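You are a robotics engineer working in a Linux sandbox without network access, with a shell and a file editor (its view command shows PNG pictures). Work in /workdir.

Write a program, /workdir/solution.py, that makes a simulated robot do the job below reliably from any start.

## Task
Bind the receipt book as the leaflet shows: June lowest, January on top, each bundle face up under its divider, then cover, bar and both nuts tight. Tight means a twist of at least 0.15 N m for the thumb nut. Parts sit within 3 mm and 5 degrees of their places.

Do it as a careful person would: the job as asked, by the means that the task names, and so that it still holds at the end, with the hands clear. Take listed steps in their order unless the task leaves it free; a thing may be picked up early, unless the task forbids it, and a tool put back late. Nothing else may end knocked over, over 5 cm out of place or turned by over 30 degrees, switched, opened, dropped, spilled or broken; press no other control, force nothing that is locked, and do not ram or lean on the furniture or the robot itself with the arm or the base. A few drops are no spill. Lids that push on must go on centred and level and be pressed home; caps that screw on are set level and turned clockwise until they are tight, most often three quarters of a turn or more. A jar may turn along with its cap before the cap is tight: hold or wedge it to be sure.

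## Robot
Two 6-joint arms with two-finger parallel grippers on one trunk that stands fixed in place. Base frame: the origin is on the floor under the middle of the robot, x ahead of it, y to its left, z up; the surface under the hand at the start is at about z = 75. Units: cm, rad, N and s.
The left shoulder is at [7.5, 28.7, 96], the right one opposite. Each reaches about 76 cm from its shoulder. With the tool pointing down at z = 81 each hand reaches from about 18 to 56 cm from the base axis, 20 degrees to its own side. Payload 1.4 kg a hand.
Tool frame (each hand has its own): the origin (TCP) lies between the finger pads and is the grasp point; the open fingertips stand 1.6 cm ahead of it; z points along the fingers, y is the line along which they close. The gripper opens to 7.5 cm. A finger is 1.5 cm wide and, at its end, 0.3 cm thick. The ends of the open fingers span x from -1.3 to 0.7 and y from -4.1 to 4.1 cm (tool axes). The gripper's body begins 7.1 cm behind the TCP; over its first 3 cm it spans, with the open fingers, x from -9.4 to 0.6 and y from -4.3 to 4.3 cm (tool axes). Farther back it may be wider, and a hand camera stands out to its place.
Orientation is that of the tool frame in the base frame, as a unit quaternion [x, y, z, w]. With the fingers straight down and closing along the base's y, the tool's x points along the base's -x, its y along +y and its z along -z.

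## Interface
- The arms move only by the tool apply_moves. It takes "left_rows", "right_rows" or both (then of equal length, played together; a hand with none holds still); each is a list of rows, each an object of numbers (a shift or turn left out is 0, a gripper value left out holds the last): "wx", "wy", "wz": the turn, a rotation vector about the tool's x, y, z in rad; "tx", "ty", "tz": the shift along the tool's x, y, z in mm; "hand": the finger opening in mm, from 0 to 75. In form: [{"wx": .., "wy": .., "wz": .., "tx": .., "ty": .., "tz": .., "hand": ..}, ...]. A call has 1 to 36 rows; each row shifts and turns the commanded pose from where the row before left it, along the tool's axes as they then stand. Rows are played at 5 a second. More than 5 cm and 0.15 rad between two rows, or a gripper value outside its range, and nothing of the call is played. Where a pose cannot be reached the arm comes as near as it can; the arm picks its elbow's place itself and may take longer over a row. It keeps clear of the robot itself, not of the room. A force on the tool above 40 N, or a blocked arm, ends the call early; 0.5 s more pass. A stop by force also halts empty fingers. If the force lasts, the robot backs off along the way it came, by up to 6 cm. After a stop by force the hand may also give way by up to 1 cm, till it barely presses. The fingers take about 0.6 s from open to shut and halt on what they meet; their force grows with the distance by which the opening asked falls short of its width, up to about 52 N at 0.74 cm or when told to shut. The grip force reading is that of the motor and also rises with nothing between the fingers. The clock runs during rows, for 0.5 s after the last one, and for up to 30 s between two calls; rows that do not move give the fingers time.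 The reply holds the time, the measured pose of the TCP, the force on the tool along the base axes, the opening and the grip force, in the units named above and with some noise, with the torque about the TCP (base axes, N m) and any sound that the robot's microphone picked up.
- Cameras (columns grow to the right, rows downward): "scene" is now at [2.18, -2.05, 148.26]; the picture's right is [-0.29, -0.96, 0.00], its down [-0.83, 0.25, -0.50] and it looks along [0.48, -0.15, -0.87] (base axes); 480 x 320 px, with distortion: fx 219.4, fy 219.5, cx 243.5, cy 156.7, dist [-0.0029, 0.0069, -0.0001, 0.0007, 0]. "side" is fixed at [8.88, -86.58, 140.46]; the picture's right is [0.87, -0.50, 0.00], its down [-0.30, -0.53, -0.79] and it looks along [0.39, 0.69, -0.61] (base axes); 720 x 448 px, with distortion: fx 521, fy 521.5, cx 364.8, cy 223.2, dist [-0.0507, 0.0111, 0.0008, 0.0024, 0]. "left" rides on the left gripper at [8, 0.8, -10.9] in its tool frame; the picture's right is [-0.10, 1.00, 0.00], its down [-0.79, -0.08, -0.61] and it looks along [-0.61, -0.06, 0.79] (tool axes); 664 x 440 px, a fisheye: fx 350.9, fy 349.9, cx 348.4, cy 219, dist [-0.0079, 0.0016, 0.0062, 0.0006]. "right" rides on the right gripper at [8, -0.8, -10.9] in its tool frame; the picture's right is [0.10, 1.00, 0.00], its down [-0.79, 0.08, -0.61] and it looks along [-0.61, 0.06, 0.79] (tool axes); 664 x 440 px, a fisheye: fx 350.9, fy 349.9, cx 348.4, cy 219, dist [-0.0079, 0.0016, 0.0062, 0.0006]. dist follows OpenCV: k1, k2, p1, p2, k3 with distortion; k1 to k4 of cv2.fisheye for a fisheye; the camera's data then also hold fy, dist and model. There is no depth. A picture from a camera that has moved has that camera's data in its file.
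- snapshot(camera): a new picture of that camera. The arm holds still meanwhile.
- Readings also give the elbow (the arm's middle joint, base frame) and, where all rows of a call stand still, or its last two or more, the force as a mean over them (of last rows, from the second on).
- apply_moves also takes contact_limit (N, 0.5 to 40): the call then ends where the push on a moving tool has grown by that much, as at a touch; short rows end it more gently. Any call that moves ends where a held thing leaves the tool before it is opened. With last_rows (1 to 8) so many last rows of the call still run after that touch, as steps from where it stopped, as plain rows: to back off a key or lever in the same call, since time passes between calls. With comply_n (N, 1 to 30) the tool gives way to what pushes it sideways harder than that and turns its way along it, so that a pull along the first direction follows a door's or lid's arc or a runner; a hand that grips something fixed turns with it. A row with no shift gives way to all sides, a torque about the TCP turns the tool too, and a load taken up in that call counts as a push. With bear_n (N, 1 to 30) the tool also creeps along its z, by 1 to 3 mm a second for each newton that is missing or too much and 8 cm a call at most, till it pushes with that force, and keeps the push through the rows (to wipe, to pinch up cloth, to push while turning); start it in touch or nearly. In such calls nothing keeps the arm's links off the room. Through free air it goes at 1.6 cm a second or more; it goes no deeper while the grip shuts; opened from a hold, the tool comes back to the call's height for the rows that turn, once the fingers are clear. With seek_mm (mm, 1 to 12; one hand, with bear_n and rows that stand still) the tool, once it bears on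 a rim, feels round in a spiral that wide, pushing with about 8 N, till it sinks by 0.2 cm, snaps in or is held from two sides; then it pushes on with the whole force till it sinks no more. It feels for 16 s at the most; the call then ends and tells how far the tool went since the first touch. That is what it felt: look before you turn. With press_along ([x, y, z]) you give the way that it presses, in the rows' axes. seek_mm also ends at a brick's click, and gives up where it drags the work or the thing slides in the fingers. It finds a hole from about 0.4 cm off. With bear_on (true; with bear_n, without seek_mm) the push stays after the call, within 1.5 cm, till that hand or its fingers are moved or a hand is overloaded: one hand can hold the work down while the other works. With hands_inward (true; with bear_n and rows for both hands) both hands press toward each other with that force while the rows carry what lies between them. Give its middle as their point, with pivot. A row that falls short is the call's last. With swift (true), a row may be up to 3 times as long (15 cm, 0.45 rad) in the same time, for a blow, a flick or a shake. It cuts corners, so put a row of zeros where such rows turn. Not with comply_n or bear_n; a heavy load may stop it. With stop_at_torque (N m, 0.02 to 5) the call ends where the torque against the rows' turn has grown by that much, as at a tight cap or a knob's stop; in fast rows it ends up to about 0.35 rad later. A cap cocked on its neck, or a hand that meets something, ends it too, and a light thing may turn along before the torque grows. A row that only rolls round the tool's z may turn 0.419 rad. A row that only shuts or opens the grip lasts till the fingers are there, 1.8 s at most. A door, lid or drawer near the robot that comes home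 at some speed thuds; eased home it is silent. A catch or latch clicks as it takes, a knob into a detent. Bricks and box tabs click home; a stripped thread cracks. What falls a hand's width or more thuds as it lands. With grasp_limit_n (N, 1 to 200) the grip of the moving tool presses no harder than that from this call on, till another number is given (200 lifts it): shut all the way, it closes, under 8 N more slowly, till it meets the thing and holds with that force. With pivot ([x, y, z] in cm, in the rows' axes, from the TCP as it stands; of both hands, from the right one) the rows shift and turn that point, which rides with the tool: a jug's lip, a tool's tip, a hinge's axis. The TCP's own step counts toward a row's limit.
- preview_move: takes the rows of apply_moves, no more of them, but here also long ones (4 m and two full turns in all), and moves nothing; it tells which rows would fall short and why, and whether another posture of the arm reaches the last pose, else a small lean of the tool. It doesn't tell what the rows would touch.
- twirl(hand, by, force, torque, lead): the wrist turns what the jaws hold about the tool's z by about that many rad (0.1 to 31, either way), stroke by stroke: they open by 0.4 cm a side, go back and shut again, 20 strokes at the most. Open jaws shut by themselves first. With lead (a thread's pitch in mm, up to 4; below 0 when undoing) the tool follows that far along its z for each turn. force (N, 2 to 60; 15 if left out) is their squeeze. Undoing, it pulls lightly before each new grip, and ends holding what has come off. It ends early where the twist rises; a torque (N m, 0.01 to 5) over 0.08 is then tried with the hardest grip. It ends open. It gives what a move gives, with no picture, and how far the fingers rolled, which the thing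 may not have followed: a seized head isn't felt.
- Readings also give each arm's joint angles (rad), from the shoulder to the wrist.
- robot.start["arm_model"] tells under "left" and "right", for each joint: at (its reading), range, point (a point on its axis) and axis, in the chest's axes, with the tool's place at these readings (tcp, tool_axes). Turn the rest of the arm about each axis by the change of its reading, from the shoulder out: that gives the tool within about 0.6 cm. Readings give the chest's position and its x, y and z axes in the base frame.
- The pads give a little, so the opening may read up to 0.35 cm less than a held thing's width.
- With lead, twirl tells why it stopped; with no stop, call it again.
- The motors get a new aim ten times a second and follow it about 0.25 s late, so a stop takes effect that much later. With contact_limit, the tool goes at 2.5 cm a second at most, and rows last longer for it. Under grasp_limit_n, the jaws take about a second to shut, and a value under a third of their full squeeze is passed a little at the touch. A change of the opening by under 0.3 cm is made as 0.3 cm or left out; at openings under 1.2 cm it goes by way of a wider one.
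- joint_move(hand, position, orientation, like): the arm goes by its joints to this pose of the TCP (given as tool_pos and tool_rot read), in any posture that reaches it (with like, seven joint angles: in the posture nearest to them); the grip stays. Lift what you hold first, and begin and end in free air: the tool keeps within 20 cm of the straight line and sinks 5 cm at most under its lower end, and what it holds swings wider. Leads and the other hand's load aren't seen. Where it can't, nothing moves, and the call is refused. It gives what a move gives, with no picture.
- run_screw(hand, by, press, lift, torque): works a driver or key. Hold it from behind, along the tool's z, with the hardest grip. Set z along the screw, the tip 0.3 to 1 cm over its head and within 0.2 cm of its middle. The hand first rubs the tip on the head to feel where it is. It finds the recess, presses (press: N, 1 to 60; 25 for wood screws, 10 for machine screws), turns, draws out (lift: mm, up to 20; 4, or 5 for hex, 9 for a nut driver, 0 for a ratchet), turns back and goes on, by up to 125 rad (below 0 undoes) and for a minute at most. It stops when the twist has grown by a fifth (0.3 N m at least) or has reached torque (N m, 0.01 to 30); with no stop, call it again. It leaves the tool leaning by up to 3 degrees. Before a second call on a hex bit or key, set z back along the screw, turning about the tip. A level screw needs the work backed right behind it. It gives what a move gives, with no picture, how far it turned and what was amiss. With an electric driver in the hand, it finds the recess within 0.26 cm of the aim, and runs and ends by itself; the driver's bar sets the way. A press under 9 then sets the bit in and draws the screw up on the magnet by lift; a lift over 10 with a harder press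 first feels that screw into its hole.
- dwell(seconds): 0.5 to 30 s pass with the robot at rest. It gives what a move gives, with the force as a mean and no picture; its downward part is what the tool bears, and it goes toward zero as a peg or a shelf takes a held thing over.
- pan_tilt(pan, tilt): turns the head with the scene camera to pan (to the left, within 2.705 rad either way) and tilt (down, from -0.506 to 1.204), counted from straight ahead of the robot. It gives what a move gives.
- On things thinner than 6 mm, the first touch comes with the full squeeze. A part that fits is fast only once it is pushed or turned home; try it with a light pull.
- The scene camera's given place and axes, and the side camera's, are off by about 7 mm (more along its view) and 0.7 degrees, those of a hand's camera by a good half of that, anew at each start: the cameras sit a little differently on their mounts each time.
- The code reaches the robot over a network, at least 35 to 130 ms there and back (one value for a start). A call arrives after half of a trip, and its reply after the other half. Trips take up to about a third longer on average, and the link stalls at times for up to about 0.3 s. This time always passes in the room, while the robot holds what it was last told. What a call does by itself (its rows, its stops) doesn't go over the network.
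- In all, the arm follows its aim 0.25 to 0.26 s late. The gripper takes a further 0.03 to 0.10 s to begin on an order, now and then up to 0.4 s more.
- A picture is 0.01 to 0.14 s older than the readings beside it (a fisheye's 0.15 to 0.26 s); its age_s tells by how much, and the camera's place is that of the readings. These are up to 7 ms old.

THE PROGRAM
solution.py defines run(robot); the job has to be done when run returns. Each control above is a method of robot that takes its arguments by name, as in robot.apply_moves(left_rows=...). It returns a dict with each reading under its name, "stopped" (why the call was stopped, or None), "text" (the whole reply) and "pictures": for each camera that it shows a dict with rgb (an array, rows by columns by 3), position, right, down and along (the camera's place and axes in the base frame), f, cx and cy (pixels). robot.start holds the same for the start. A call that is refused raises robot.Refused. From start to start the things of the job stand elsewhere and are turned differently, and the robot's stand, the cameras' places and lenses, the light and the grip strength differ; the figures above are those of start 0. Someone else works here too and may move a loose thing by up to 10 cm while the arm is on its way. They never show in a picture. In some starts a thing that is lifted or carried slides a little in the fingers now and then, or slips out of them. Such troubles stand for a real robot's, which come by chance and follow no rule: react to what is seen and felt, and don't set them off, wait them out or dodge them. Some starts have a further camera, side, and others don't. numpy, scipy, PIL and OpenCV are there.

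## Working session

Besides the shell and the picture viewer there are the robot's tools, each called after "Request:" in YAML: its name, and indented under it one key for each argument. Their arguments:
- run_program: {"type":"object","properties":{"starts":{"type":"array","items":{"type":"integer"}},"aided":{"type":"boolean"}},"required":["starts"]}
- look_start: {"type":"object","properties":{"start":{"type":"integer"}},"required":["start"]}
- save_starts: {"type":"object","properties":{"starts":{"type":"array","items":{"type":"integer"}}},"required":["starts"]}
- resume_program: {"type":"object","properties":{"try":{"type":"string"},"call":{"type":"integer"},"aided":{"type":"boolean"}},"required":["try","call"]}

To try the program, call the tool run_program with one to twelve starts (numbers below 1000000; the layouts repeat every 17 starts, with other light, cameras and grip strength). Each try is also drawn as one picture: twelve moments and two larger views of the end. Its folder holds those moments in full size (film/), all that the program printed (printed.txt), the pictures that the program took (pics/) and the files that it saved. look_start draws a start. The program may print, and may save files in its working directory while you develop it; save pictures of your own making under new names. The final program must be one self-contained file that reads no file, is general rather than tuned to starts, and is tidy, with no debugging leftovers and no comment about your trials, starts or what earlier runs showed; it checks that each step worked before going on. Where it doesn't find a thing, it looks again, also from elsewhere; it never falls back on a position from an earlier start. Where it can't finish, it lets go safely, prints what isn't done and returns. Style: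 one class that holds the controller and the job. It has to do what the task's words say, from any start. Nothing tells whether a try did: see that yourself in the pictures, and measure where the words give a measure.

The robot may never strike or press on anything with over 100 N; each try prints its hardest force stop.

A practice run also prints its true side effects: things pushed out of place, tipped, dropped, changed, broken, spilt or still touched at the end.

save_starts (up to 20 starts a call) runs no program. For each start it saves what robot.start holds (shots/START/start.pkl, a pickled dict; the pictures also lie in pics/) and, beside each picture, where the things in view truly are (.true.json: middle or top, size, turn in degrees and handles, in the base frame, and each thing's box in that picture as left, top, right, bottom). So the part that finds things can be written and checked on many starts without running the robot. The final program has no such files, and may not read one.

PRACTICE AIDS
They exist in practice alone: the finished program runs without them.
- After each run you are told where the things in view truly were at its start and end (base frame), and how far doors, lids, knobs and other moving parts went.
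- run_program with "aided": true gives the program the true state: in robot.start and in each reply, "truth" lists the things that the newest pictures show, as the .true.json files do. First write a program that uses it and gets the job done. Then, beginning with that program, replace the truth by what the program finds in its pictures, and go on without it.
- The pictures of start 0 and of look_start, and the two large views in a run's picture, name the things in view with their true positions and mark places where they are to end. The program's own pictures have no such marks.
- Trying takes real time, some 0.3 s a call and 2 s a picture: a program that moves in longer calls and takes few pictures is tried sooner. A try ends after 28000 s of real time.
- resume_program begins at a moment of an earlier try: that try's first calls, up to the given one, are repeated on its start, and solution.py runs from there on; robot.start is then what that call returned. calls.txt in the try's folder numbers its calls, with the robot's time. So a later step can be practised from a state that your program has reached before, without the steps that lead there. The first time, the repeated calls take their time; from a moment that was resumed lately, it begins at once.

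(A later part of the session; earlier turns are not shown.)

```bash
cd /workdir && cat build.sh && wc -l src/*.py && cat src/a_core.py
```

```text
#!/bin/bash
# build.sh final | build.sh main_file
cd /workdir/src
if [ "$1" = final ]; then cat a_core.py b_map.py c_job.py d_job.py > ../solution.py; else cat a_core.py b_map.py c_job.py d_job.py dev.py hooks.py $1 > ../solution.py; fi
python -m py_compile ../solution.py && wc -l ../solution.py
  529 src/a_core.py
   78 src/b_map.py
  194 src/c_job.py
  396 src/d_job.py
   72 src/dev.py
   33 src/hooks.py
   25 src/m_id.py
   32 src/m_nut.py
    2 src/m_stack.py
    2 src/m_survey.py
 1363 total
"""Binds the receipt book: twelve sheets, cover and bar go onto the posts, then both nuts.

Poses are 4 x 4 matrices, lengths are in cm. A part's frame lies in the middle of its top face,
x along it, y toward its holes. The book's frame lies on the back board, under the stack's middle.
"""
from contextlib import suppress
from functools import lru_cache
from itertools import product
from types import SimpleNamespace as Record

import cv2
import numpy as np
from numpy.linalg import inv, norm
from scipy.optimize import linear_sum_assignment
from scipy.spatial import ConvexHull
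from scipy.spatial.transform import Rotation

MONTHS = ["June", "May", "April", "March", "February", "January"]
FACES = [f"{month} {kind}" for month in MONTHS for kind in ("bundle", "divider")] + ["cover"]
ORDER = FACES + ["bar", "far nut", "near nut"]
COLOURS = {
    "June bundle": (181, 176, 214), "June divider": (128, 85, 157),
    "May bundle": (179, 205, 230), "May divider": (75, 116, 193),
    "April bundle": (162, 188, 159), "April divider": (90, 168, 95),
    "March bundle": (231, 221, 163), "March divider": (246, 217, 69),
    "February bundle": (213, 182, 141), "February divider": (240, 144, 72),
    "January bundle": (214, 188, 188), "January divider": (238, 123, 156),
    "cover": (126, 62, 66), "board": (126, 62, 66), "bar": (200, 195, 187),
}
# The months' block letters: width against height, and strokes through points of a 5 by 9 grid.
LETTERS = {
    "A": (0.57, "08 20 48,16 36"), "B": (0.55, "04 34 42 41 30 00 08 38 47 45 34"),
    "E": (0.47, "40 00 08 48,04 44"), "F": (0.46, "40 00 08,04 44"), "J": (0.53, "40 47 38 18 07 05"),
    "M": (0.86, "08 00 10 28 30 40 48"), "N": (0.57, "08 00 48 40"), "P": (0.54, "08 00 30 41 43 34 04"),
    "R": (0.55, "08 00 30 41 43 34 04,34 45 48"), "U": (0.55, "00 07 18 38 47 40"), "Y": (0.52, "00 25 40,25 28"),
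}
LABELS = {"board": (-5.0, 5.0, -2.7, 0.3), "cover": (-3.5, 3.5, -2.85, 0.65)}
SIZE = {"sheet": (13.2, 5.8, 0.5), "bundle": (13.2, 5.8, 0.9), "divider": (13.2, 5.8, 0.2),
        "cover": (13.6, 6.0, 0.4), "bar": (12.0, 1.8, 0.4), "board": (15.0, 6.6, 0.7),
        "nut": (2.48, 2.48, 1.6), "barred": (13.6, 6.0, 0.4)}
DESK, BOOK, TRAY, RISER = 75.0, 75.75, 75.8, 76.7
POSTS = np.array([[-4.0, 1.8], [4.0, 1.8]])
POST_HEIGHT, POST_RADIUS, HOLE_RADIUS = 8.6, 0.24, 0.35
FINGERTIP = 1.5
NUT_OPENING = 4.2
# The tool's height on its way over the trays, and over the posts.
LOW, CRUISE = 81.8, 87.3
GRIP_FORCE = {"bundle": 14, "divider": 7, "cover": 14, "bar": 20, "nut": 15}
LEANS = np.radians([12, 8, 16, 4, 20, 0, -5, 24, -10, 28, 32])
# Where round the measured place of the posts a part is tried, one after the other.
PECKS = [(0, 0), (0.15, 0), (-0.15, 0), (0, 0.15), (0, -0.15), (0.3, 0), (-0.3, 0)]
# How far a fitted pose may stray from the expected one (shifts, then turns).
LYING = (0.5, 0.5, 0.12, 0.008, 0.008, 0.05)
ROUGH = (0.7, 0.7, 0.4, 0.02, 0.02, 0.05)
HELD = (0.6, 0.25, 0.35, 0.05, 0.1, 0.04)
AT_HEIGHT = (0.5, 0.5, 0.01, 0.005, 0.005, 0.001)
LOOSE = (0.7, 0.7, 0.6, 0.15, 0.12, 0.08)
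JOINTS = [0, 1, 3, 4, 5, 6]
UP = np.array([0.0, 0.0, 1.0])

# An arm's errors: joint offsets, sag of shoulder and elbow, its own mount, its camera's mount.
ERROR_MEAN = np.r_[np.zeros(6), 0.005, 0.005, np.zeros(12)]
ERROR_SPREAD = np.r_[[0.02] * 3, [0.06] * 3, 0.005, 0.005, [1.0] * 3, [0.015] * 3, [0.35] * 3, [0.006] * 3]
# How far each link trails its command, and the part of that which the readings miss (rad).
LAG = np.array([4.0, 2.5, 2.0, 2.0, 3.5, 4.0]) * 1e-3
PLAY = np.array([2.0, 0.0, 0.0, 0.0, 0.8, 0.8]) * 1e-3
# The plate that carries the arms.
PLATE = np.array([(x, y, z) for x in (5.0, 15.5) for y in (-45.0, 45.0) for z in (80.0, 85.0)])


# ---------------------------------------------------------------- poses and kinematics

def pose_of(vector):
    """The pose with this shift and rotation vector; also for many at once."""
    vector = np.asarray(vector, float)
    pose = np.zeros(vector.shape[:-1] + (4, 4))
    turn = Rotation.from_rotvec(vector[..., 3:].reshape(-1, 3)).as_matrix()
    pose[..., :3, :3] = turn.reshape(vector.shape[:-1] + (3, 3))
    pose[..., :3, 3], pose[..., 3, 3] = vector[..., :3], 1
    return pose


def vector_of(pose):
    turn = Rotation.from_matrix(pose[..., :3, :3].reshape(-1, 3, 3)).as_rotvec()
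    return np.concatenate([pose[..., :3, 3], turn.reshape(pose.shape[:-2] + (3,))], -1)


def at(x=0.0, y=0.0, z=0.0, yaw=0.0):
    c, s = np.cos(yaw), np.sin(yaw)
    return np.array([[c, -s, 0, x], [s, c, 0, y], [0, 0, 1, z], [0, 0, 0, 1.0]])


def tool_at(x=0.0, y=0.0, z=0.0, yaw=0.0, lean=0.0, roll=0.0):
    """A tool pose with the fingers down, their tips leaning forward by lean."""
    tilt = np.eye(4)
    tilt[:3, :3] = Rotation.from_euler("YX", [np.pi - lean, roll]).as_matrix()
    return at(x, y, z, yaw) @ tilt


def carry(pose, points):
    return np.asarray(points) @ pose[:3, :3].T + pose[:3, 3]


def yaw_of(pose):
    return np.arctan2(-pose[0, 1], pose[1, 1])


def tilt_of(pose):
    return np.arccos(np.clip(pose[2, 2], -1, 1))


def lean_of(grip):
    return np.arctan2(-grip[2, 0], -grip[2, 2])


def apart(a, b):
    return norm(a[:2, 3] - b[:2, 3])


def level(pose, z=None):
    return at(pose[0, 3], pose[1, 3], pose[2, 3] if z is None else z, yaw_of(pose))


def between(a, b, share):
    pose = a @ pose_of(np.r_[0, 0, 0, share * vector_of(inv(a) @ b)[3:]])
    pose[:3, 3] = a[:3, 3] + share * (b[:3, 3] - a[:3, 3])
    return pose


def frame(axes, position):
    pose = np.eye(4)
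    pose[:3, :3], pose[:3, 3] = Rotation.from_matrix(np.transpose(axes)).as_matrix(), position
    return pose


def make_arm(start, side):
    model, chest = start["arm_model"][side], frame(start["chest axes"], start["chest position"])
    points = carry(chest, np.array(model["point"])[JOINTS])
    axes = np.array(model["axis"])[JOINTS] @ chest[:3, :3].T
    screws = np.zeros((6, 4, 4))
    for screw, point, axis in zip(screws, points, axes / norm(axes, axis=1)[:, None]):
        screw[:3, :3], screw[:3, 3] = np.cross(np.eye(3), axis), np.cross(point, axis)
    home, picture = chest @ frame(model["tool_axes"], model["tcp"]), start["pictures"][side]
    camera = frame([picture["right"], picture["down"], picture["along"]], picture["position"])
    angles = np.array(model["at"])[JOINTS]
    return Record(side=side, sign=1 if side == "left" else -1, screws=screws, home=home, zero=angles,
                  limits=np.array(model["range"])[JOINTS], base=at(*points[0]), mount=inv(home) @ camera,
                  errors=ERROR_MEAN.copy(), angles=angles, aim=angles, command=home,
                  trim=np.zeros(6), lag=np.zeros(6), gap=7.5, holds=None)


def read_pose(arm, angles):
    """The tool's pose as the robot reckons it from its joints."""
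    turn = (angles - arm.zero)[..., None, None]
    steps = np.eye(4) + np.sin(turn) * arm.screws + (1 - np.cos(turn)) * (arm.screws @ arm.screws)
    pose = arm.home
    for joint in range(5, -1, -1):
        pose = steps[..., joint, :, :] @ pose
    return pose


def true_pose(arm, angles, errors=None):
    """The tool's pose with the arm's errors taken into account."""
    errors = arm.errors if errors is None else errors
    forearm = angles[..., 1] + angles[..., 2]
    elbow_load = 5.1 * np.sin(forearm - 0.24) + 1.6 * np.sin(forearm + angles[..., 3])
    actual = angles + errors[..., :6]
    actual[..., 1] += errors[..., 6] * (elbow_load + 8.5 * np.sin(angles[..., 1]))
    actual[..., 2] += errors[..., 7] * elbow_load
    return arm.base @ pose_of(errors[..., 8:14]) @ inv(arm.base) @ read_pose(arm, actual)


def camera_mount(arm, errors=None):
    return arm.mount @ pose_of((arm.errors if errors is None else errors)[..., 14:])


def bearing(arm, pose):
    return np.arctan2(*(pose - arm.base)[1::-1, 3])


def solve_angles(arm, goal, angles=None, forward=true_pose, margin=0.05):
    """Joint angles within the limits that come nearest to the goal, and by how much they miss."""
    if angles is None:
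        angles = np.array([bearing(arm, goal), 0.6, 1.6, 0.8, 1.57, -yaw_of(at(yaw=-bearing(arm, goal)) @ goal)])
    low, high = arm.limits[:, 0] + margin * np.array([1, 1, 10, 1, 1, 1]), arm.limits[:, 1] - margin
    scale = np.array([1, 1, 1, 20, 20, 20])
    for _ in range(25):
        misses = vector_of(inv(goal) @ forward(arm, angles + 1e-4 * np.eye(7, 6, -1))) * scale
        slope = (misses[1:] - misses[0]) / 1e-4
        step = -np.linalg.solve(slope @ slope.T + 0.1 * np.eye(6), slope @ misses[0])
        angles = np.clip(angles + step * 0.3 / max(0.3, abs(step).max()), low, high)
        if norm(misses[0]) < 0.02:
            break
    return angles, norm(misses[0])


def reaches(arm, *goals):
    """Whether the arm gets to all these poses with its camera clear of the robot's plate and its own foot."""
    for goal in goals:
        angles, miss = solve_angles(arm, goal, margin=0.06)
        for camera, room in ((read_pose(arm, angles) @ arm.mount, 0.0), (goal @ arm.mount, 0.7)):
            over_plate = camera[0, 3] + room < 19.3 and camera[2, 3] + room < 86.9
            if miss > 0.02 or over_plate or apart(camera, arm.base) + room < 10:
                return False
    return True


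def within_reach(arm, goal):
    """The goal, drawn toward the middle of the arm's workspace as far as that is needed."""
    middle = tool_at(34, 24 * arm.sign, goal[2, 3], lean=0.4)
    poses = (between(goal, middle, share) for share in np.linspace(0, 1, 21))
    return next((pose for pose in poses if reaches(arm, pose)), middle)


def turning_range(arm, nut, grip):
    """The widest stretch of turns about a nut's axis over which the arm can keep this grip on it."""
    stretches = [[]]
    for turn in 0.15 * np.arange(-11, 12):
        if reaches(arm, nut @ at(yaw=turn) @ grip):
            stretches[-1].append(turn)
        else:
            stretches.append([])
    widest = max(stretches, key=len) or [0.0]
    return widest[0], widest[-1]


def rows_between(a, b, limits=(4.8, 0.145)):
    whole = vector_of(inv(a) @ b)
    count = int(max(norm(whole[:3]) / limits[0], norm(whole[3:]) / limits[1])) + 1
    poses = [between(a, b, k / count) for k in range(count + 1)]
    steps = [vector_of(inv(p) @ q) * [10, 10, 10, 1, 1, 1] for p, q in zip(poses, poses[1:])]
    return [dict(zip(("tx", "ty", "tz", "wx", "wy", "wz"), step.tolist())) for step in steps]


# ---------------------------------------------------------------- what things look like

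def line(a, b, spacing=0.4):
    """Points along an edge, each followed by the edge's direction."""
    a, b = np.array(a, float), np.array(b, float)
    count = max(2, int(norm(b - a) / spacing))
    shares = (np.arange(count)[:, None] + 0.5) / count
    return np.c_[a + shares * (b - a), np.tile((b - a) / norm(b - a), (count, 1))]


def arc(x, y, z, radius, start=0.0, sweep=2 * np.pi, count=12):
    turn = start + sweep * (np.arange(count) + 0.5) / count
    c, s = np.cos(turn), np.sin(turn)
    return np.c_[x + radius * c, y + radius * s, z + 0 * c, np.sign(sweep) * np.c_[-s, c, 0 * c]]


def rectangle(x0, x1, y0, y1, z=0.0):
    ends = [(x0, y0, z), (x1, y0, z), (x1, y1, z), (x0, y1, z)]
    return [line(ends[i - 1], ends[i]) for i in range(4)]


def corners(kind):
    length, width, height = SIZE[kind]
    middle = -0.6 if kind == "board" else 0.0
    return np.array([(middle + x * length / 2, y * width / 2, z)
                     for z in (0, -height) for x, y in ((-1, -1), (1, -1), (1, 1), (-1, 1))])


def edges(kind, eye):
    """The edges of a thing that show from the eye, in named groups, in the thing's frame."""
    if kind == "fingers":
        inner = [(0.59, 0, 1.5), (-0.46, 0, 1.5), (-1.7, 0, 0.16), (-2.63, 0, -1.3), (-4.07, 0, -3.6)]
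        outer = [(0.59, 0, 1.5), (0.59, 0.26, 1.5), (0.7, 0.67, -1.33), (0.76, 1.56, -3.6)]
        paths = [(np.array(path) + [0, 3.75, 0]) * [1, side, 1] for path in (inner, outer) for side in (1, -1)]
        return [("side", np.vstack([line(a, b, 0.2) for a, b in zip(path, path[1:])])) for path in paths]
    if kind == "nut":
        radius, front = SIZE[kind][0] / 2, np.arctan2(eye[1], eye[0])
        groups = [("side", arc(0, 0, 0, radius, front + (k + 0.5) * np.pi / 2, np.pi / 2, 8)) for k in range(4)]
        return groups + [("hole", arc(0, 0, 0, 0.295, 0, -2 * np.pi)),
                         ("foot", arc(0, 0, -1.22, radius - 0.02, front - 1.1, 2.2, 8))]
    if kind == "posts":
        groups = []
        for x, y in POSTS:
            tip = np.array([x, y, POST_HEIGHT - POST_RADIUS])
            sight = (eye - tip) / norm(eye - tip)
            right = np.cross(UP, sight) / norm(sight[:2])
            plane = np.array([right, np.cross(sight, right), sight])
            cap = arc(0, 0, 0, POST_RADIUS, 0, np.pi, 8)
            a, b = tip + POST_RADIUS * right, tip - POST_RADIUS * right
            groups.append(("tip", np.vstack([np.c_[tip + cap[:, :3] @ plane, cap[:, 3:] @ plane],
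                                             line(a - 1.2 * UP, a, 0.2), line(b, b - 1.2 * UP, 0.2)])))
            groups.append(("shank", np.vstack([line(a - 8 * UP, a - 1.4 * UP), line(b - 1.4 * UP, b - 8 * UP)])))
        return groups
    if kind == "barred":
        cover, bar = edges("cover", UP), edges("bar", UP)[:4]
        return cover[:3] + cover[-1:] + [(name, side + [0, POSTS[0, 1], SIZE["bar"][2], 0, 0, 0]) for name, side in bar]
    box = corners(kind)
    (x0, y0, bottom), (x1, y1, _) = box.min(0), box.max(0)
    groups = [("side", side) for side in rectangle(x0, x1, y0, y1)]
    if kind != "sheet":
        groups += [("foot", foot[::2]) for foot in rectangle(x0, x1, y0, y1, bottom)
                   if np.cross(foot[0, 3:], UP) @ (eye - foot[0, :3]) * -bottom > 0.006 * eye @ eye]
    if kind != "board":
        groups += [("hole", arc(x, 0 if kind == "bar" else y, 0, HOLE_RADIUS, 0, -2 * np.pi)) for x, y in POSTS]
    if kind in LABELS:
        groups.append(("label", np.vstack(rectangle(*LABELS[kind]))))
    return groups


@lru_cache(None)
def print_on(name):
    """Spots on a part's face, and how bright its print makes them."""
    if name in LABELS:
        x, y = np.mgrid[-6.3:6.4:0.3, -2.6:2.7:0.3].reshape(2, -1)
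        x0, x1, y0, y1 = LABELS[name]
        return np.c_[x, y, 0 * x], 1.0 * ((x0 < x) & (x < x1) & (y0 < y) & (y < y1))
    month, kind = name.split()
    letters, ink = [LETTERS[letter] for letter in month[:3].upper()], np.zeros((140, 240), np.float32)
    total = sum(width for width, _ in letters)
    left = 1.2 - total / 2
    for width, strokes in letters:
        for stroke in strokes.split(","):
            path = np.array([[int(digit) for digit in point] for point in stroke.split()])
            path = path * [(width - 0.26) / 4, 0.105] + [left + 0.13, 0.28]
            cv2.polylines(ink, [np.int32(100 * path)], False, 1.0, 19)
        left += width
    middle, height = (5.25, 1.56) if kind == "bundle" else (0.0, min(1.9, 3.5 / total))
    down, right = np.mgrid[3:140:7, 1:240:7].reshape(2, -1)
    spots = np.c_[middle + height * (70 - down) / 100, -0.8 + height * (120 - right) / 100, 0 * down]
    white = kind == "divider" and month not in ("February", "March")
    return spots, cv2.GaussianBlur(ink, (0, 0), 5)[down, right] * (1 if white else -1)


def gripper_hulls(gap):
    """The fingers and the gripper's body as convex bodies in the tool's frame."""
    finger = np.array([(0.6, 0, 1.5), (-0.5, 0, 1.5), (0.6, 0.3, 1.5), (-1.7, 0, 0.2),
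                       (-2.7, 0, -1.3), (0.7, 0, -1.3), (0.7, 0.7, -1.3)])
    root = np.r_[finger[4:], [(-6.5, 0, -7), (0.7, 0, -7), (0.7, 2.6, -5.1), (0.7, 2.6, -7)]]
    body = np.array([(x, y, z) for x, z in ((0.7, -6.2), (-7.6, -6.2), (-9.4, -7.1), (-9.4, -16), (0.7, -16))
                     for y in (-5.0, 5.0)])
    return [(hull + [0, gap / 2, 0]) * [1, side, 1] for hull in (finger, root) for side in (1, -1)] + [body]


# ---------------------------------------------------------------- pictures

def make_view(picture):
    rgb = np.ascontiguousarray(picture["rgb"])
    return Record(rgb=rgb, clear=np.ones(rgb.shape[:2], np.uint8), fisheye=picture.get("model") == "fisheye",
                  focal=np.array([picture["f"], picture.get("fy", picture["f"])]),
                  centre=np.array([picture["cx"], picture["cy"]]), dist=picture.get("dist", np.zeros(5)),
                  pose=frame([picture["right"], picture["down"], picture["along"]], picture["position"]))


def project(view, points):
    """The pixels of points given in the camera's frame."""
    flat, depth, k = points[..., :2], points[..., 2], view.dist
    radius = norm(flat, axis=-1) + 1e-9
    if view.fisheye:
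        angle = np.arctan2(radius, depth)
        bent = angle * np.polyval([k[3], k[2], k[1], k[0], 1], angle ** 2)
    else:
        slope = radius / np.maximum(depth, radius / 3)
        bent = slope * np.polyval([k[1], k[0], 1], slope ** 2)
    return flat * (bent / radius)[..., None] * view.focal + view.centre


def sample(image, pixels, method=cv2.INTER_LINEAR):
    grid = np.asarray(pixels, np.float32)
    values = cv2.remap(image, grid.reshape(len(grid), -1, 2), None, method)
    return values.reshape(grid.shape[:-1] + image.shape[2:])


def without(view, hulls):
    """The view with all that lies behind these convex bodies (in the base frame) masked out."""
    rows, columns = view.clear.shape
    flat = (np.dstack(np.meshgrid(np.arange(0.5, columns, 2), np.arange(0.5, rows, 2))) - view.centre) / view.focal
    radius = norm(flat, axis=2) + 1e-9
    rays = np.dstack([flat, radius / np.tan(radius) if view.fisheye else np.ones_like(radius)])
    hidden = np.zeros(radius.shape, bool)
    for hull in hulls:
        walls = ConvexHull(np.r_[[[0, 0, 0]], carry(inv(view.pose), hull)]).equations
        walls = walls[abs(walls[:, 3]) < 1e-6, :3]
        if len(walls):
            hidden |= (rays @ walls.T < 0).all(2)
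    hidden = cv2.resize(hidden.astype(np.uint8), view.clear.shape[::-1], interpolation=cv2.INTER_NEAREST)
    clear = view.clear * (1 - cv2.dilate(hidden, np.ones((7, 7))))
    cv2.rectangle(clear, (0, 0), clear.shape[::-1], 0, 8)
    return Record(**{**vars(view), "clear": clear})


def values_at(view, pose, spots):
    pixels = project(view, carry(inv(view.pose) @ pose, spots))
    return sample(view.rgb, pixels).astype(float), sample(view.clear, pixels) > 0


def likeness(view, pose, name):
    """How well a face shows this part's print (up to 1; 0 if hidden), less a little for a wrong colour."""
    spots, bright = print_on(name)
    values, seen = values_at(view, pose, spots)
    grey, bright = values[seen].mean(1), bright[seen]
    printed = np.cov(grey, bright)[0, 1] / (bright.std() * np.hypot(grey.std(), 2) + 1e-6) if seen.mean() > 0.6 else 0.0
    margin = [(x, y, 0) for x in (-6, -5, -3, -2, -1, 0, 1, 2, 3, 5, 6) for y in (1.4, 1.9, 2.4)]
    values, seen = values_at(view, pose, margin)
    if not seen.any():
        return printed
    colour, known = chroma(np.median(values[seen], 0)), chroma(COLOURS[name])
    paleness = np.clip(colour @ known / (known @ known), 0.4, 1.5)
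    return printed - 2.0 * norm(colour - paleness * known)


def chroma(rgb):
    logs = np.log(np.asarray(rgb) + 10.0)
    return logs - logs.mean(-1, keepdims=True)


def detect(view, kind, around, span, turns, count):
    """The poses in the plane of around, within span of it, where the thing's outline fits best."""
    fine, half = (6.0 if kind in ("nut", "bar") else 4.0), SIZE[kind][0] / 2 + 1.8
    steps = np.arange(-int((span + half) * fine), int((span + half) * fine) + 1) / fine
    relative = inv(view.pose) @ around
    pixels = project(view, carry(relative, np.dstack(np.meshgrid(steps, steps, [0.0]))))
    flat = cv2.GaussianBlur(sample(cv2.GaussianBlur(view.rgb, (0, 0), 1.0), pixels).astype(np.float32), (0, 0), 0.6)
    clear = cv2.erode(sample(view.clear, pixels), np.ones((3, 3))).astype(np.float32)
    slope = (cv2.Sobel(flat, -1, 1, 0) + 1j * cv2.Sobel(flat, -1, 0, 1)) / 8
    energy = (abs(slope) ** 2).sum(2)
    field = (slope ** 2).sum(2) * clear / (energy + 20 + 0.3 * cv2.GaussianBlur(energy, (0, 0), 2))
    best, best_turn, rim = np.zeros(clear.shape), np.zeros(clear.shape), int(half * fine)
    for turn in turns:
        kernel = np.zeros((2 * rim + 1, 2 * rim + 1), complex)
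        for name, group in edges(kind, UP):
            if name != "foot":
                cells = np.round(carry(at(yaw=turn), group[:, :3]) * fine).astype(int) + rim
                normal = (group[:, 4] - 1j * group[:, 3]) * np.exp(1j * turn)
                np.add.at(kernel, (cells[:, 1], cells[:, 0]), normal ** 2 / len(group) ** 0.7)
        kernel /= abs(kernel).sum()
        score = (cv2.filter2D(field.real.copy(), -1, kernel.real) + cv2.filter2D(field.imag.copy(), -1, kernel.imag))
        score /= np.maximum(cv2.filter2D(clear, -1, abs(kernel)), 0.7)
        best_turn[score > best], best = turn, np.maximum(best, score)
    peaks = (best == cv2.dilate(best, np.ones((7, 7)))) & (best > 0.2)
    peaks &= np.maximum.outer(abs(steps), abs(steps)) <= span
    found = sorted(np.argwhere(peaks), key=lambda cell: -best[tuple(cell)])[:count]
    return [Record(pose=around @ at(steps[column], steps[row], 0, best_turn[row, column]), score=best[row, column])
            for row, column in found]


def fit(view, shape, pose, spread, radii=(6, 3, 2), prior=None):
    """Draws a pose onto the edges in the picture, held to the prior by spread (in its own axes).

    The result tells which share of each group of edges was seen and matched, and holds the
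    picture's evidence alone as a linear term for the calibration.
    """
    image = cv2.GaussianBlur(view.rgb.astype(np.float32), (0, 0), 0.7)
    prior = inv(view.pose) @ (pose if prior is None else prior)
    relative, bloom = inv(view.pose) @ pose, 0.0
    groups = edges(shape, inv(relative)[:3, 3]) if isinstance(shape, str) else shape
    model = np.vstack([group for _, group in groups])
    member = np.concatenate([[k] * len(group) for k, (_, group) in enumerate(groups)])
    points, stiffness = model[:, :3], 1 / np.r_[spread, 0.3]
    nudges = pose_of(1e-4 * np.eye(7, 6, -1))
    for radius in radii:
        pixels = project(view, carry(relative, points))
        along = project(view, carry(relative, points + 0.01 * model[:, 3:])) - pixels
        along /= norm(along, axis=1)[:, None] + 1e-12
        normal, offsets = along[:, ::-1] * [-1, 1], np.arange(-radius - 1, radius + 1.1, 0.5)
        rays = pixels[:, None] + offsets[:, None] * normal[:, None]
        seen = sample(view.clear, pixels) > 0
        profile = sum(sample(image, rays + k * along[:, None], cv2.INTER_CUBIC) for k in (-1, 0, 1)) / 3
        contrast = norm(profile[:, 2:] - profile[:, :-2], axis=2)
        before, here, after = contrast[:, :-2], contrast[:, 1:-1], contrast[:, 2:]
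        peak = (here >= before) & (here > after) & (here > 4) & (sample(view.clear, rays[:, 2:-2]) > 0)
        places = offsets[2:-2] + 0.25 * (before - after) / np.minimum(before - 2 * here + after, -1e-6) * peak
        merit = peak * seen[:, None] * here / (here + 8) * np.sqrt(here / (here.max(1, keepdims=True) + 1e-6))
        for width in radius * np.array([0.8, 0.5, 0.35, 0.3]):
            moved = relative @ nudges
            shifts = ((project(view, points @ moved[:, :3, :3].swapaxes(1, 2) + moved[:, None, :3, 3]) - pixels)
                      * normal).sum(2)
            gaps = shifts[0, :, None] + bloom - places
            weights = merit / (1 + (gaps / width) ** 2) ** 2
            chosen = np.arange(len(points)), weights.argmax(1)
            rows = np.c_[(shifts[1:] - shifts[0]).T / 1e-4, np.ones(len(points)), gaps[chosen]]
            rows *= (np.sqrt(weights[chosen]) / max(0.8, width))[:, None]
            drift = np.r_[vector_of(inv(prior) @ relative), bloom]
            system = np.r_[rows, np.c_[np.diag(stiffness), stiffness * drift]]
            step = -np.linalg.lstsq(system[:, :7], system[:, 7], rcond=None)[0]
            relative, bloom = relative @ pose_of(step[:6]), bloom + step[6]
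    sideways = norm(sample(image, rays[:, 2:-2][chosen] + along) - sample(image, rays[:, 2:-2][chosen] - along), axis=1)
    matched = seen & (merit[chosen] > 0.2) & (abs(gaps[chosen]) < 0.9) & (sideways < 1.2 * here[chosen])
    shares = [(name, seen[member == k].mean(), matched[member == k].mean()) for k, (name, _) in enumerate(groups)]
    counted = np.array([share[1:] for share in shares if share[0] not in ("foot", "shank")])
    system[:, 7] += system[:, :7] @ step
    evidence = np.linalg.qr(np.r_[system[:-7], system[-1:]][:, [6, 0, 1, 2, 3, 4, 5, 7]], mode="r")[1:7, 1:]
    return Record(pose=view.pose @ relative, relative=relative, evidence=evidence, shares=shares,
                  seen=counted[:, 0].mean(), quality=counted[:, 1].sum() / max(counted[:, 0].sum(), 1.0),
                  worst=min([hit / shown for shown, hit in counted if shown > 0.4], default=0.0),
                  strain=norm(stiffness[:6] * drift[:6]), bloom=bloom, pixels=pixels, matched=matched, vis=seen,
                  doubt=np.sqrt(np.diag(inv(system[:, :7].T @ system[:, :7])))[:6])


def grip_for(kind, lean, yaw=0.0):
    """The tool's pose, in the thing's frame, that takes it by its edges."""
    depth = {"bundle": 0.8, "nut": 1.1}.get(kind, SIZE[kind][2] + 0.4)
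    return tool_at(0, 0, -depth, yaw, lean) @ at(z=-FINGERTIP)


def facing(arm, kind, pose):
    """The pose; that of a nut, which may be held from any side, is turned to suit the arm."""
    return at(*pose[:3, 3], bearing(arm, pose)) if kind == "nut" else pose


def on_posts(thing, underside):
    """A thing's pose in the book's frame with its holes round the posts."""
    x, y = {"bar": POSTS.mean(0), "near nut": POSTS[0], "far nut": POSTS[1]}.get(thing.name, (0, 0))
    return at(x, y, underside + SIZE[thing.kind][2])


def clear_of_posts(tool):
    """Whether the gripper's body stays above the posts' tips; the tool is given in the book's frame."""
    tips = carry(inv(tool), np.c_[POSTS, [POST_HEIGHT] * 2])
    return ((tips[:, 0] > 1.4) | (tips[:, 2] > -5.9)).all()


def clear_of_book(tool, room=0.7):
    """Whether the open hand and its camera stay off the book; the tool is given in the book's frame."""
    hulls = gripper_hulls(7.5) + [np.array(list(product((5, 11), (-3, 3), (-8.5, -13))))]
    points = carry(tool, [(a + b) / 2 for hull in hulls for a, b in product(hull, hull)])
    return (abs(points - [-0.6, 0, 0]) > np.add([7.5, 3.3, POST_HEIGHT + 0.5], room)).any(1).all()


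def in_the_way(spot, kind, thing):
    """Whether the thing lies where a part of this kind would come to lie on the spot."""
    if thing.pose is None:
        return False
    outline = carry(inv(spot) @ thing.pose, corners(thing.kind))[:, :2]
    room = np.array(SIZE[kind][:2]) / 2 + 1.2
    return ((outline.min(0) < room) & (outline.max(0) > -room)).all()
```

```bash
cd /workdir && cat src/b_map.py src/c_job.py
```

```text
# ---------------------------------------------------------------- calibration and naming

def rest_height(kind):
    return {"board": DESK, "nut": TRAY}.get(kind, RISER) + SIZE[kind][2]


def calibrate(arms, sightings):
    """Adjusts the arms' errors and the sighted things' poses till the pictures agree."""
    things = list({id(s.thing): s.thing for s in sightings if s.thing}.values())
    columns = {id(arm): 20 * k + np.arange(20) for k, arm in enumerate(arms)}
    columns.update({id(thing): 40 + 6 * k + np.arange(6) for k, thing in enumerate(things)})
    state = np.concatenate([arm.errors for arm in arms] + [vector_of(thing.pose) for thing in things])
    mean = np.concatenate([ERROR_MEAN] * 2 + [vector_of(level(t.pose, rest_height(t.kind))) for t in things])
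    spread = np.concatenate([ERROR_SPREAD] * 2
                            + [(50, 50, 0.4 if t.kind == "sheet" else 0.05, 0.003, 0.003, 1) for t in things])
    nudges = 1e-5 * np.eye(27, 26, -1)
    for tolerance in (1e4, 300, 50, 15, 10):
        normal, pull = np.diag(spread ** -2.0), (state - mean) / spread ** 2
        for s in sightings:
            arm, used = s.view.arm, columns[id(s.view.arm)]
            errors = state[used] + nudges[:, :20]
            relative = inv(camera_mount(arm, errors))
            if s.thing:
                used = np.r_[used, columns[id(s.thing)]]
                place = pose_of(state[used[20:]] + nudges[:, 20:])
                relative = relative @ inv(true_pose(arm, s.view.angles, errors)) @ place
            root, rest = s.fit.evidence[:, :6], s.fit.evidence[:, 6]
            noise = root * ([0.08] * 3 + [0.004] * 3)
            whiten = inv(np.linalg.cholesky(np.eye(6) + noise @ noise.T))
            misses = (vector_of(inv(s.fit.relative) @ relative) @ root.T + rest) @ whiten.T
            slope = (misses[1:len(used) + 1] - misses[0]) / 1e-5
            weight = 1 / (1 + misses[0] @ misses[0] / tolerance)
            normal[np.ix_(used, used)] += weight * slope @ slope.T
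            pull[used] += weight * slope @ misses[0]
        state = state - np.linalg.solve(normal, pull)
    for arm in arms:
        arm.errors = state[columns[id(arm)]]
    for thing in things:
        thing.pose = pose_of(state[columns[id(thing)]])


def looked_at(view, z):
    """The middle of what the view shows at this height."""
    sight = view.pose[:3, :3] @ [0, -0.15 * view.fisheye, 1]
    return at(*(view.pose[:3, 3] + sight * (z - view.pose[2, 3]) / min(sight[2], -0.3)))


def upright(view):
    """The pose of a camera whose tilt is still unknown: the one from which the sheets look right."""
    trials = []
    for roll in 0.06 * np.arange(-2, 3):
        for pitch in 0.04 * np.arange(-5, 6):
            trial = Record(**{**vars(view), "pose": pose_of([0, 0, 0, roll, pitch, 0]) @ view.pose})
            trial.pose[:3, 3] = view.pose[:3, 3]
            found = detect(trial, "sheet", looked_at(trial, rest_height("sheet")), 20, 0.07 * np.arange(-3, 4), 4)
            trials.append((sum(f.score for f in found), trial.pose))
    return max(trials, key=lambda trial: trial[0])[1]


def best_fit(view, kind, poses, spread, searches=((6, 3, 2),)):
    fits = [fit(view, kind, pose, spread, radii) for pose in poses for radii in searches]
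    fits = [f for f in fits if f.seen > 0.45 and f.quality > 0.66 and f.strain < 5]
    return max(fits, key=lambda f: f.quality - 0.01 * f.strain, default=None)


def locate(view, kind, pose, span=1.5, spread=LYING):
    """The thing's pose in the picture, if it lies about where it is expected."""
    turns = [0.0] if kind == "nut" else 0.05 * np.arange(-3, 4)
    poses = [found.pose for found in detect(view, kind, pose, span, turns, 3)]
    return best_fit(view, kind, poses + [pose], spread, ((6, 3, 2), (12, 6, 3, 2)))


def slid_to(view, pose, z):
    """The pose, moved along the line of sight to the given height."""
    sight = (pose - view.pose)[:3, 3]
    return at(*sight * (z - pose[2, 3]) / sight[2]) @ pose


class Binder:
    """The controller and the job."""

    def __init__(self, robot):
        self.robot = robot
        self.arms = [make_arm(robot.start, side) for side in ("left", "right")]
        self.things = {}
        self.stack = []
        self.done = []
        self.free_spots = []
        self.book_seen_by = None

    # ------------------------------------------------------------ moving

    def rows_to(self, arm, goals, pace, spin=0.11):
        """Rows that ease the tool through these true poses, leading each joint by its lag."""
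        poses = [true_pose(arm, arm.aim), *goals]
        legs = np.array([vector_of(inv(a) @ b) for a, b in zip(poses, goals)])
        ends = np.r_[0, np.cumsum(np.maximum(norm(legs[:, :3], axis=1) / pace, norm(legs[:, 3:], axis=1) / spin) + 1e-6)]
        times = np.linspace(0, 1, int(ends[-1] + 2.7))[1:]
        rows = []
        for place in np.interp(ends[-1] * (times - 0.05 * np.sin(2 * np.pi * times)), ends, np.arange(len(poses))):
            leg = min(int(place), len(goals) - 1)
            angles = solve_angles(arm, between(poses[leg], poses[leg + 1], place - leg), arm.aim, margin=0.04)[0]
            arm.lag, arm.aim = np.clip(arm.lag + 8 * (angles - arm.aim), -LAG, LAG), angles
            before, arm.command = arm.command, read_pose(arm, arm.aim + arm.trim + arm.lag)
            rows += rows_between(before, arm.command)
        return rows

    def play(self, arm, rows, free=True, **options):
        """Plays the rows and returns why they were stopped, if so. In free air the arm's droop is learnt."""
        for first in range(0, len(rows), 36):
            reply = self.robot.apply_moves(**{arm.side + "_rows": rows[first:first + 36]}, **options)
            upset = reply["stopped"] or any("reach" in key or "short" in key for key in reply)
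            if upset:
                break
        angles = np.array(reply[arm.side + "_joint angles"])[JOINTS]
        pose = read_pose(arm, angles)
        pose[:3, 3] = reply[arm.side + "_tool_pos"]
        angles = solve_angles(arm, pose, angles, read_pose, -0.01)[0]
        arm.angles, arm.gap = angles - PLAY * arm.lag / LAG, reply[arm.side + "_finger_gap"]
        arm.force, arm.torque = np.array(reply[arm.side + "_force"]), np.array(reply[arm.side + "_ft_torque"])
        if upset:
            arm.command, arm.aim = pose, angles - arm.trim - arm.lag
        elif free:
            learnt = np.clip(arm.trim + 0.6 * (arm.aim - arm.angles), -0.04, 0.04) - arm.trim
            arm.aim, arm.trim = arm.aim - learnt, arm.trim + learnt
        return reply["stopped"]

    def move(self, arm, *goals, pace=3.0, free=True):
        stopped = self.play(arm, self.rows_to(arm, goals, pace), free)
        if stopped:
            raise RuntimeError(f"the {arm.side} hand was stopped: {stopped}")
        if arm.holds and arm.gap < SIZE[arm.holds.kind][1] - 0.9:
            raise RuntimeError(f"the {arm.holds.name} slipped out of the fingers")

    def sink(self, arm, goal, drop, within):
        """Comes down to the goal through free air in short steps, each corrected by the readings."""
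        for _ in range(3):
            for height in np.linspace(drop, 0, 4):
                self.move(arm, at(z=height) @ goal, pace=0.6)
            miss = inv(level(goal)) @ level(self.tool(arm))
            if norm(miss[:2, 3]) < within and abs(yaw_of(miss)) < within / 4:
                break

    def travel(self, arm, goal):
        """Goes up, across and down to the goal: over the posts, but low over the trays with a load."""
        start, ways = self.tool(arm), []
        steps = int(apart(start, goal) / 2)
        stations = [between(start, goal, k / max(steps, 1)) for k in range(steps + 1)]
        for leg in zip(stations, stations[1:]):
            places = [inv(self.things["board"].pose) @ at(z=LOW - way[2, 3]) @ way for way in leg if self.things]
            low = places and all(clear_of_book(p, 2.0) and (abs(p[:2, 3]) > [18, 10.5]).any() for p in places)
            for way in leg:
                height = max(LOW if low else CRUISE, 0 if arm.holds else way[2, 3])
                ways.append(at(max(0, 26 - way[0, 3]), 0, height - way[2, 3]) @ way)
        self.move(arm, *ways, goal)

    def park(self, arm):
        rest = tool_at(26, 34 * arm.sign, 93)
        if apart(self.tool(arm), rest) > 4 or self.tool(arm)[2, 3] < 90:
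            self.travel(arm, rest)

    def make_room(self, arm):
        self.park(self.other(arm))

    def other(self, arm):
        return self.arms[arm is self.arms[0]]

    def tool(self, arm):
        return true_pose(arm, arm.angles)

    def shut(self, arm, force):
        self.play(arm, [{"hand": 0.0}, {}], False, grasp_limit_n=force)

    def open(self, arm, gap=7.5):
        arm.holds = None
        for _ in range(3):
            if abs(arm.gap - gap) > 0.31:
                self.play(arm, [{"hand": 10 * gap}], False)

    # ------------------------------------------------------------ looking

    def look(self, arm):
        self.play(arm, [{}], False)
        view = make_view(self.robot.snapshot(camera=arm.side)["pictures"][arm.side])
        tool = self.tool(arm)
        view.arm, view.angles, view.pose = arm, arm.angles, tool @ camera_mount(arm)
        return without(view, [carry(tool, hull) for hull in gripper_hulls(arm.gap)] + [PLATE])

    def discover(self, view, marks, first):
        """Sightings of the board and of any sheets in the view; new ones join the marks."""
        if first:
            view.pose = upright(view)
        fits = [(kind, best_fit(view, kind, [found.pose], (1.0, 1.0, 1.0, 0.04, 0.04, 0.06)))
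                for kind, count in (("board", 3), ("sheet", 16))
                for found in detect(view, kind, looked_at(view, rest_height(kind)), 26, 0.06 * np.arange(-4, 5), count)]
        sightings = []
        for kind, found in sorted((pair for pair in fits if pair[1]), key=lambda pair: -pair[1].quality):
            if (found.seen < 0.65 or found.quality < 0.75 or found.worst < 0.45
                    or any(apart(s.fit.pose, found.pose) < 5 for s in sightings)):
                continue
            looks = np.array([likeness(view, found.pose, name) for name in (["board"] if kind == "board" else FACES)])
            if looks.max() < (max(0.45, likeness(view, found.pose, "cover")) if kind == "board" else 0.1):
                continue
            known = [m for m in marks if m.kind == kind
                     and apart(m.pose, found.pose) < (7 if np.mean(m.looks, 0).argmax() == looks.argmax() else 3)]
            if not known:
                known = [Record(kind=kind, pose=found.pose, looks=[])]
                marks += known
            known[0].looks.append(looks)
            sightings.append(Record(view=view, thing=known[0], fit=found))
        return sightings

    def survey_poses(self, arm, marks):
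        """Views from high up, then from all sides of what has been found so far."""
        for y, z, yaw, lean, roll in ((20, 99, 0, 0.05, 0), (10, 96, -0.4, 0.15, -0.1), (24, 96, 0.35, 0.1, 0.1)):
            yield tool_at(28, y * arm.sign, z, yaw * arm.sign, lean, roll * arm.sign)
        for x, y, z, yaw, lean, roll in ((-9, 2, 91, 0, 0.1, 0), (-12, 26, 89, 0, -0.1, 0), (-2, 30, 88, 0.4, 0.25, 0.15),
                                         (4, 16, 87, 0, 0.0, -0.15), (-14, 18, 88, -0.6, 0.35, 0),
                                         (-7, 2, 89, 0.3, 0.25, 0.2)):
            boards = [m for m in marks if m.kind == "board"]
            middle = max(boards, key=lambda m: len(m.looks)).pose[:2, 3] if boards else (42, 0)
            ahead = max(0, 27 - middle[0] - x)
            yield within_reach(arm, tool_at(middle[0] + x + ahead, middle[1] + y * arm.sign, z,
                                            yaw * arm.sign, lean - ahead / 20, roll * arm.sign))

    def survey(self):
        """Finds the things and, from the same pictures, the errors of both arms and their cameras."""
        marks, views, sightings, fingers = [], [], [], []
        for arm in self.arms[::-1]:
            self.make_room(arm)
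            self.open(arm)
            for pose in self.survey_poses(arm, marks):
                self.move(arm, pose)
                views.append(self.look(arm))
                sightings += self.discover(views[-1], marks, sum(s.view.arm is arm for s in sightings) < 3)
                calibrate(self.arms, sightings)
            mean = np.mean([view.rgb for view in views if view.arm is arm], 0).astype(np.uint8)
            view = Record(**{**vars(views[-1]), "rgb": mean, "pose": arm.mount, "clear": np.ones_like(views[-1].clear)})
            fingers.append(Record(view=view, thing=None, fit=fit(view, "fingers", np.eye(4), [0.4] * 3 + [0.01] * 3,
                                                                 (24, 12, 6, 3, 2))))
        self.name_marks(marks)
        for _ in range(2):
            calibrate(self.arms, sightings + fingers)
            sightings = []
            for view in views:
                view.pose = true_pose(view.arm, view.angles) @ camera_mount(view.arm)
                near = [t for t in self.things.values() if apart(t.pose, looked_at(view, TRAY)) < 22]
                sightings += [Record(view=view, thing=t, fit=locate(view, t.kind, t.pose, 2.0, ROUGH)) for t in near]
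            sightings = [s for s in sightings if s.fit]
        calibrate(self.arms, sightings + fingers)
        self.views = views

    def name_marks(self, marks):
        merged = []
        for mark in sorted(marks, key=lambda m: -len(m.looks)):
            same = [m for m in merged if apart(m.pose, mark.pose) < 4]
            if same:
                same[0].looks += mark.looks
            else:
                merged.append(mark)
        sheets = [m for m in merged if m.kind == "sheet"]
        boards = [m for m in merged if m.kind == "board"]
        if not boards or not sheets:
            raise RuntimeError("the back board and the sheets were not found")
        looks = np.array([np.average(m.looks, 0, np.max(m.looks, 1) ** 6) for m in sheets])
        pairs = [(FACES[n], sheets[k]) for k, n in zip(*linear_sum_assignment(-looks)) if looks[k, n] > 0.3]
        self.looks = looks
        for name, mark in [("board", boards[0])] + pairs:
            kind = name.split()[-1]
            self.things[name] = Record(name=name, kind=kind, pose=level(mark.pose, rest_height(kind)), lost=False)
```

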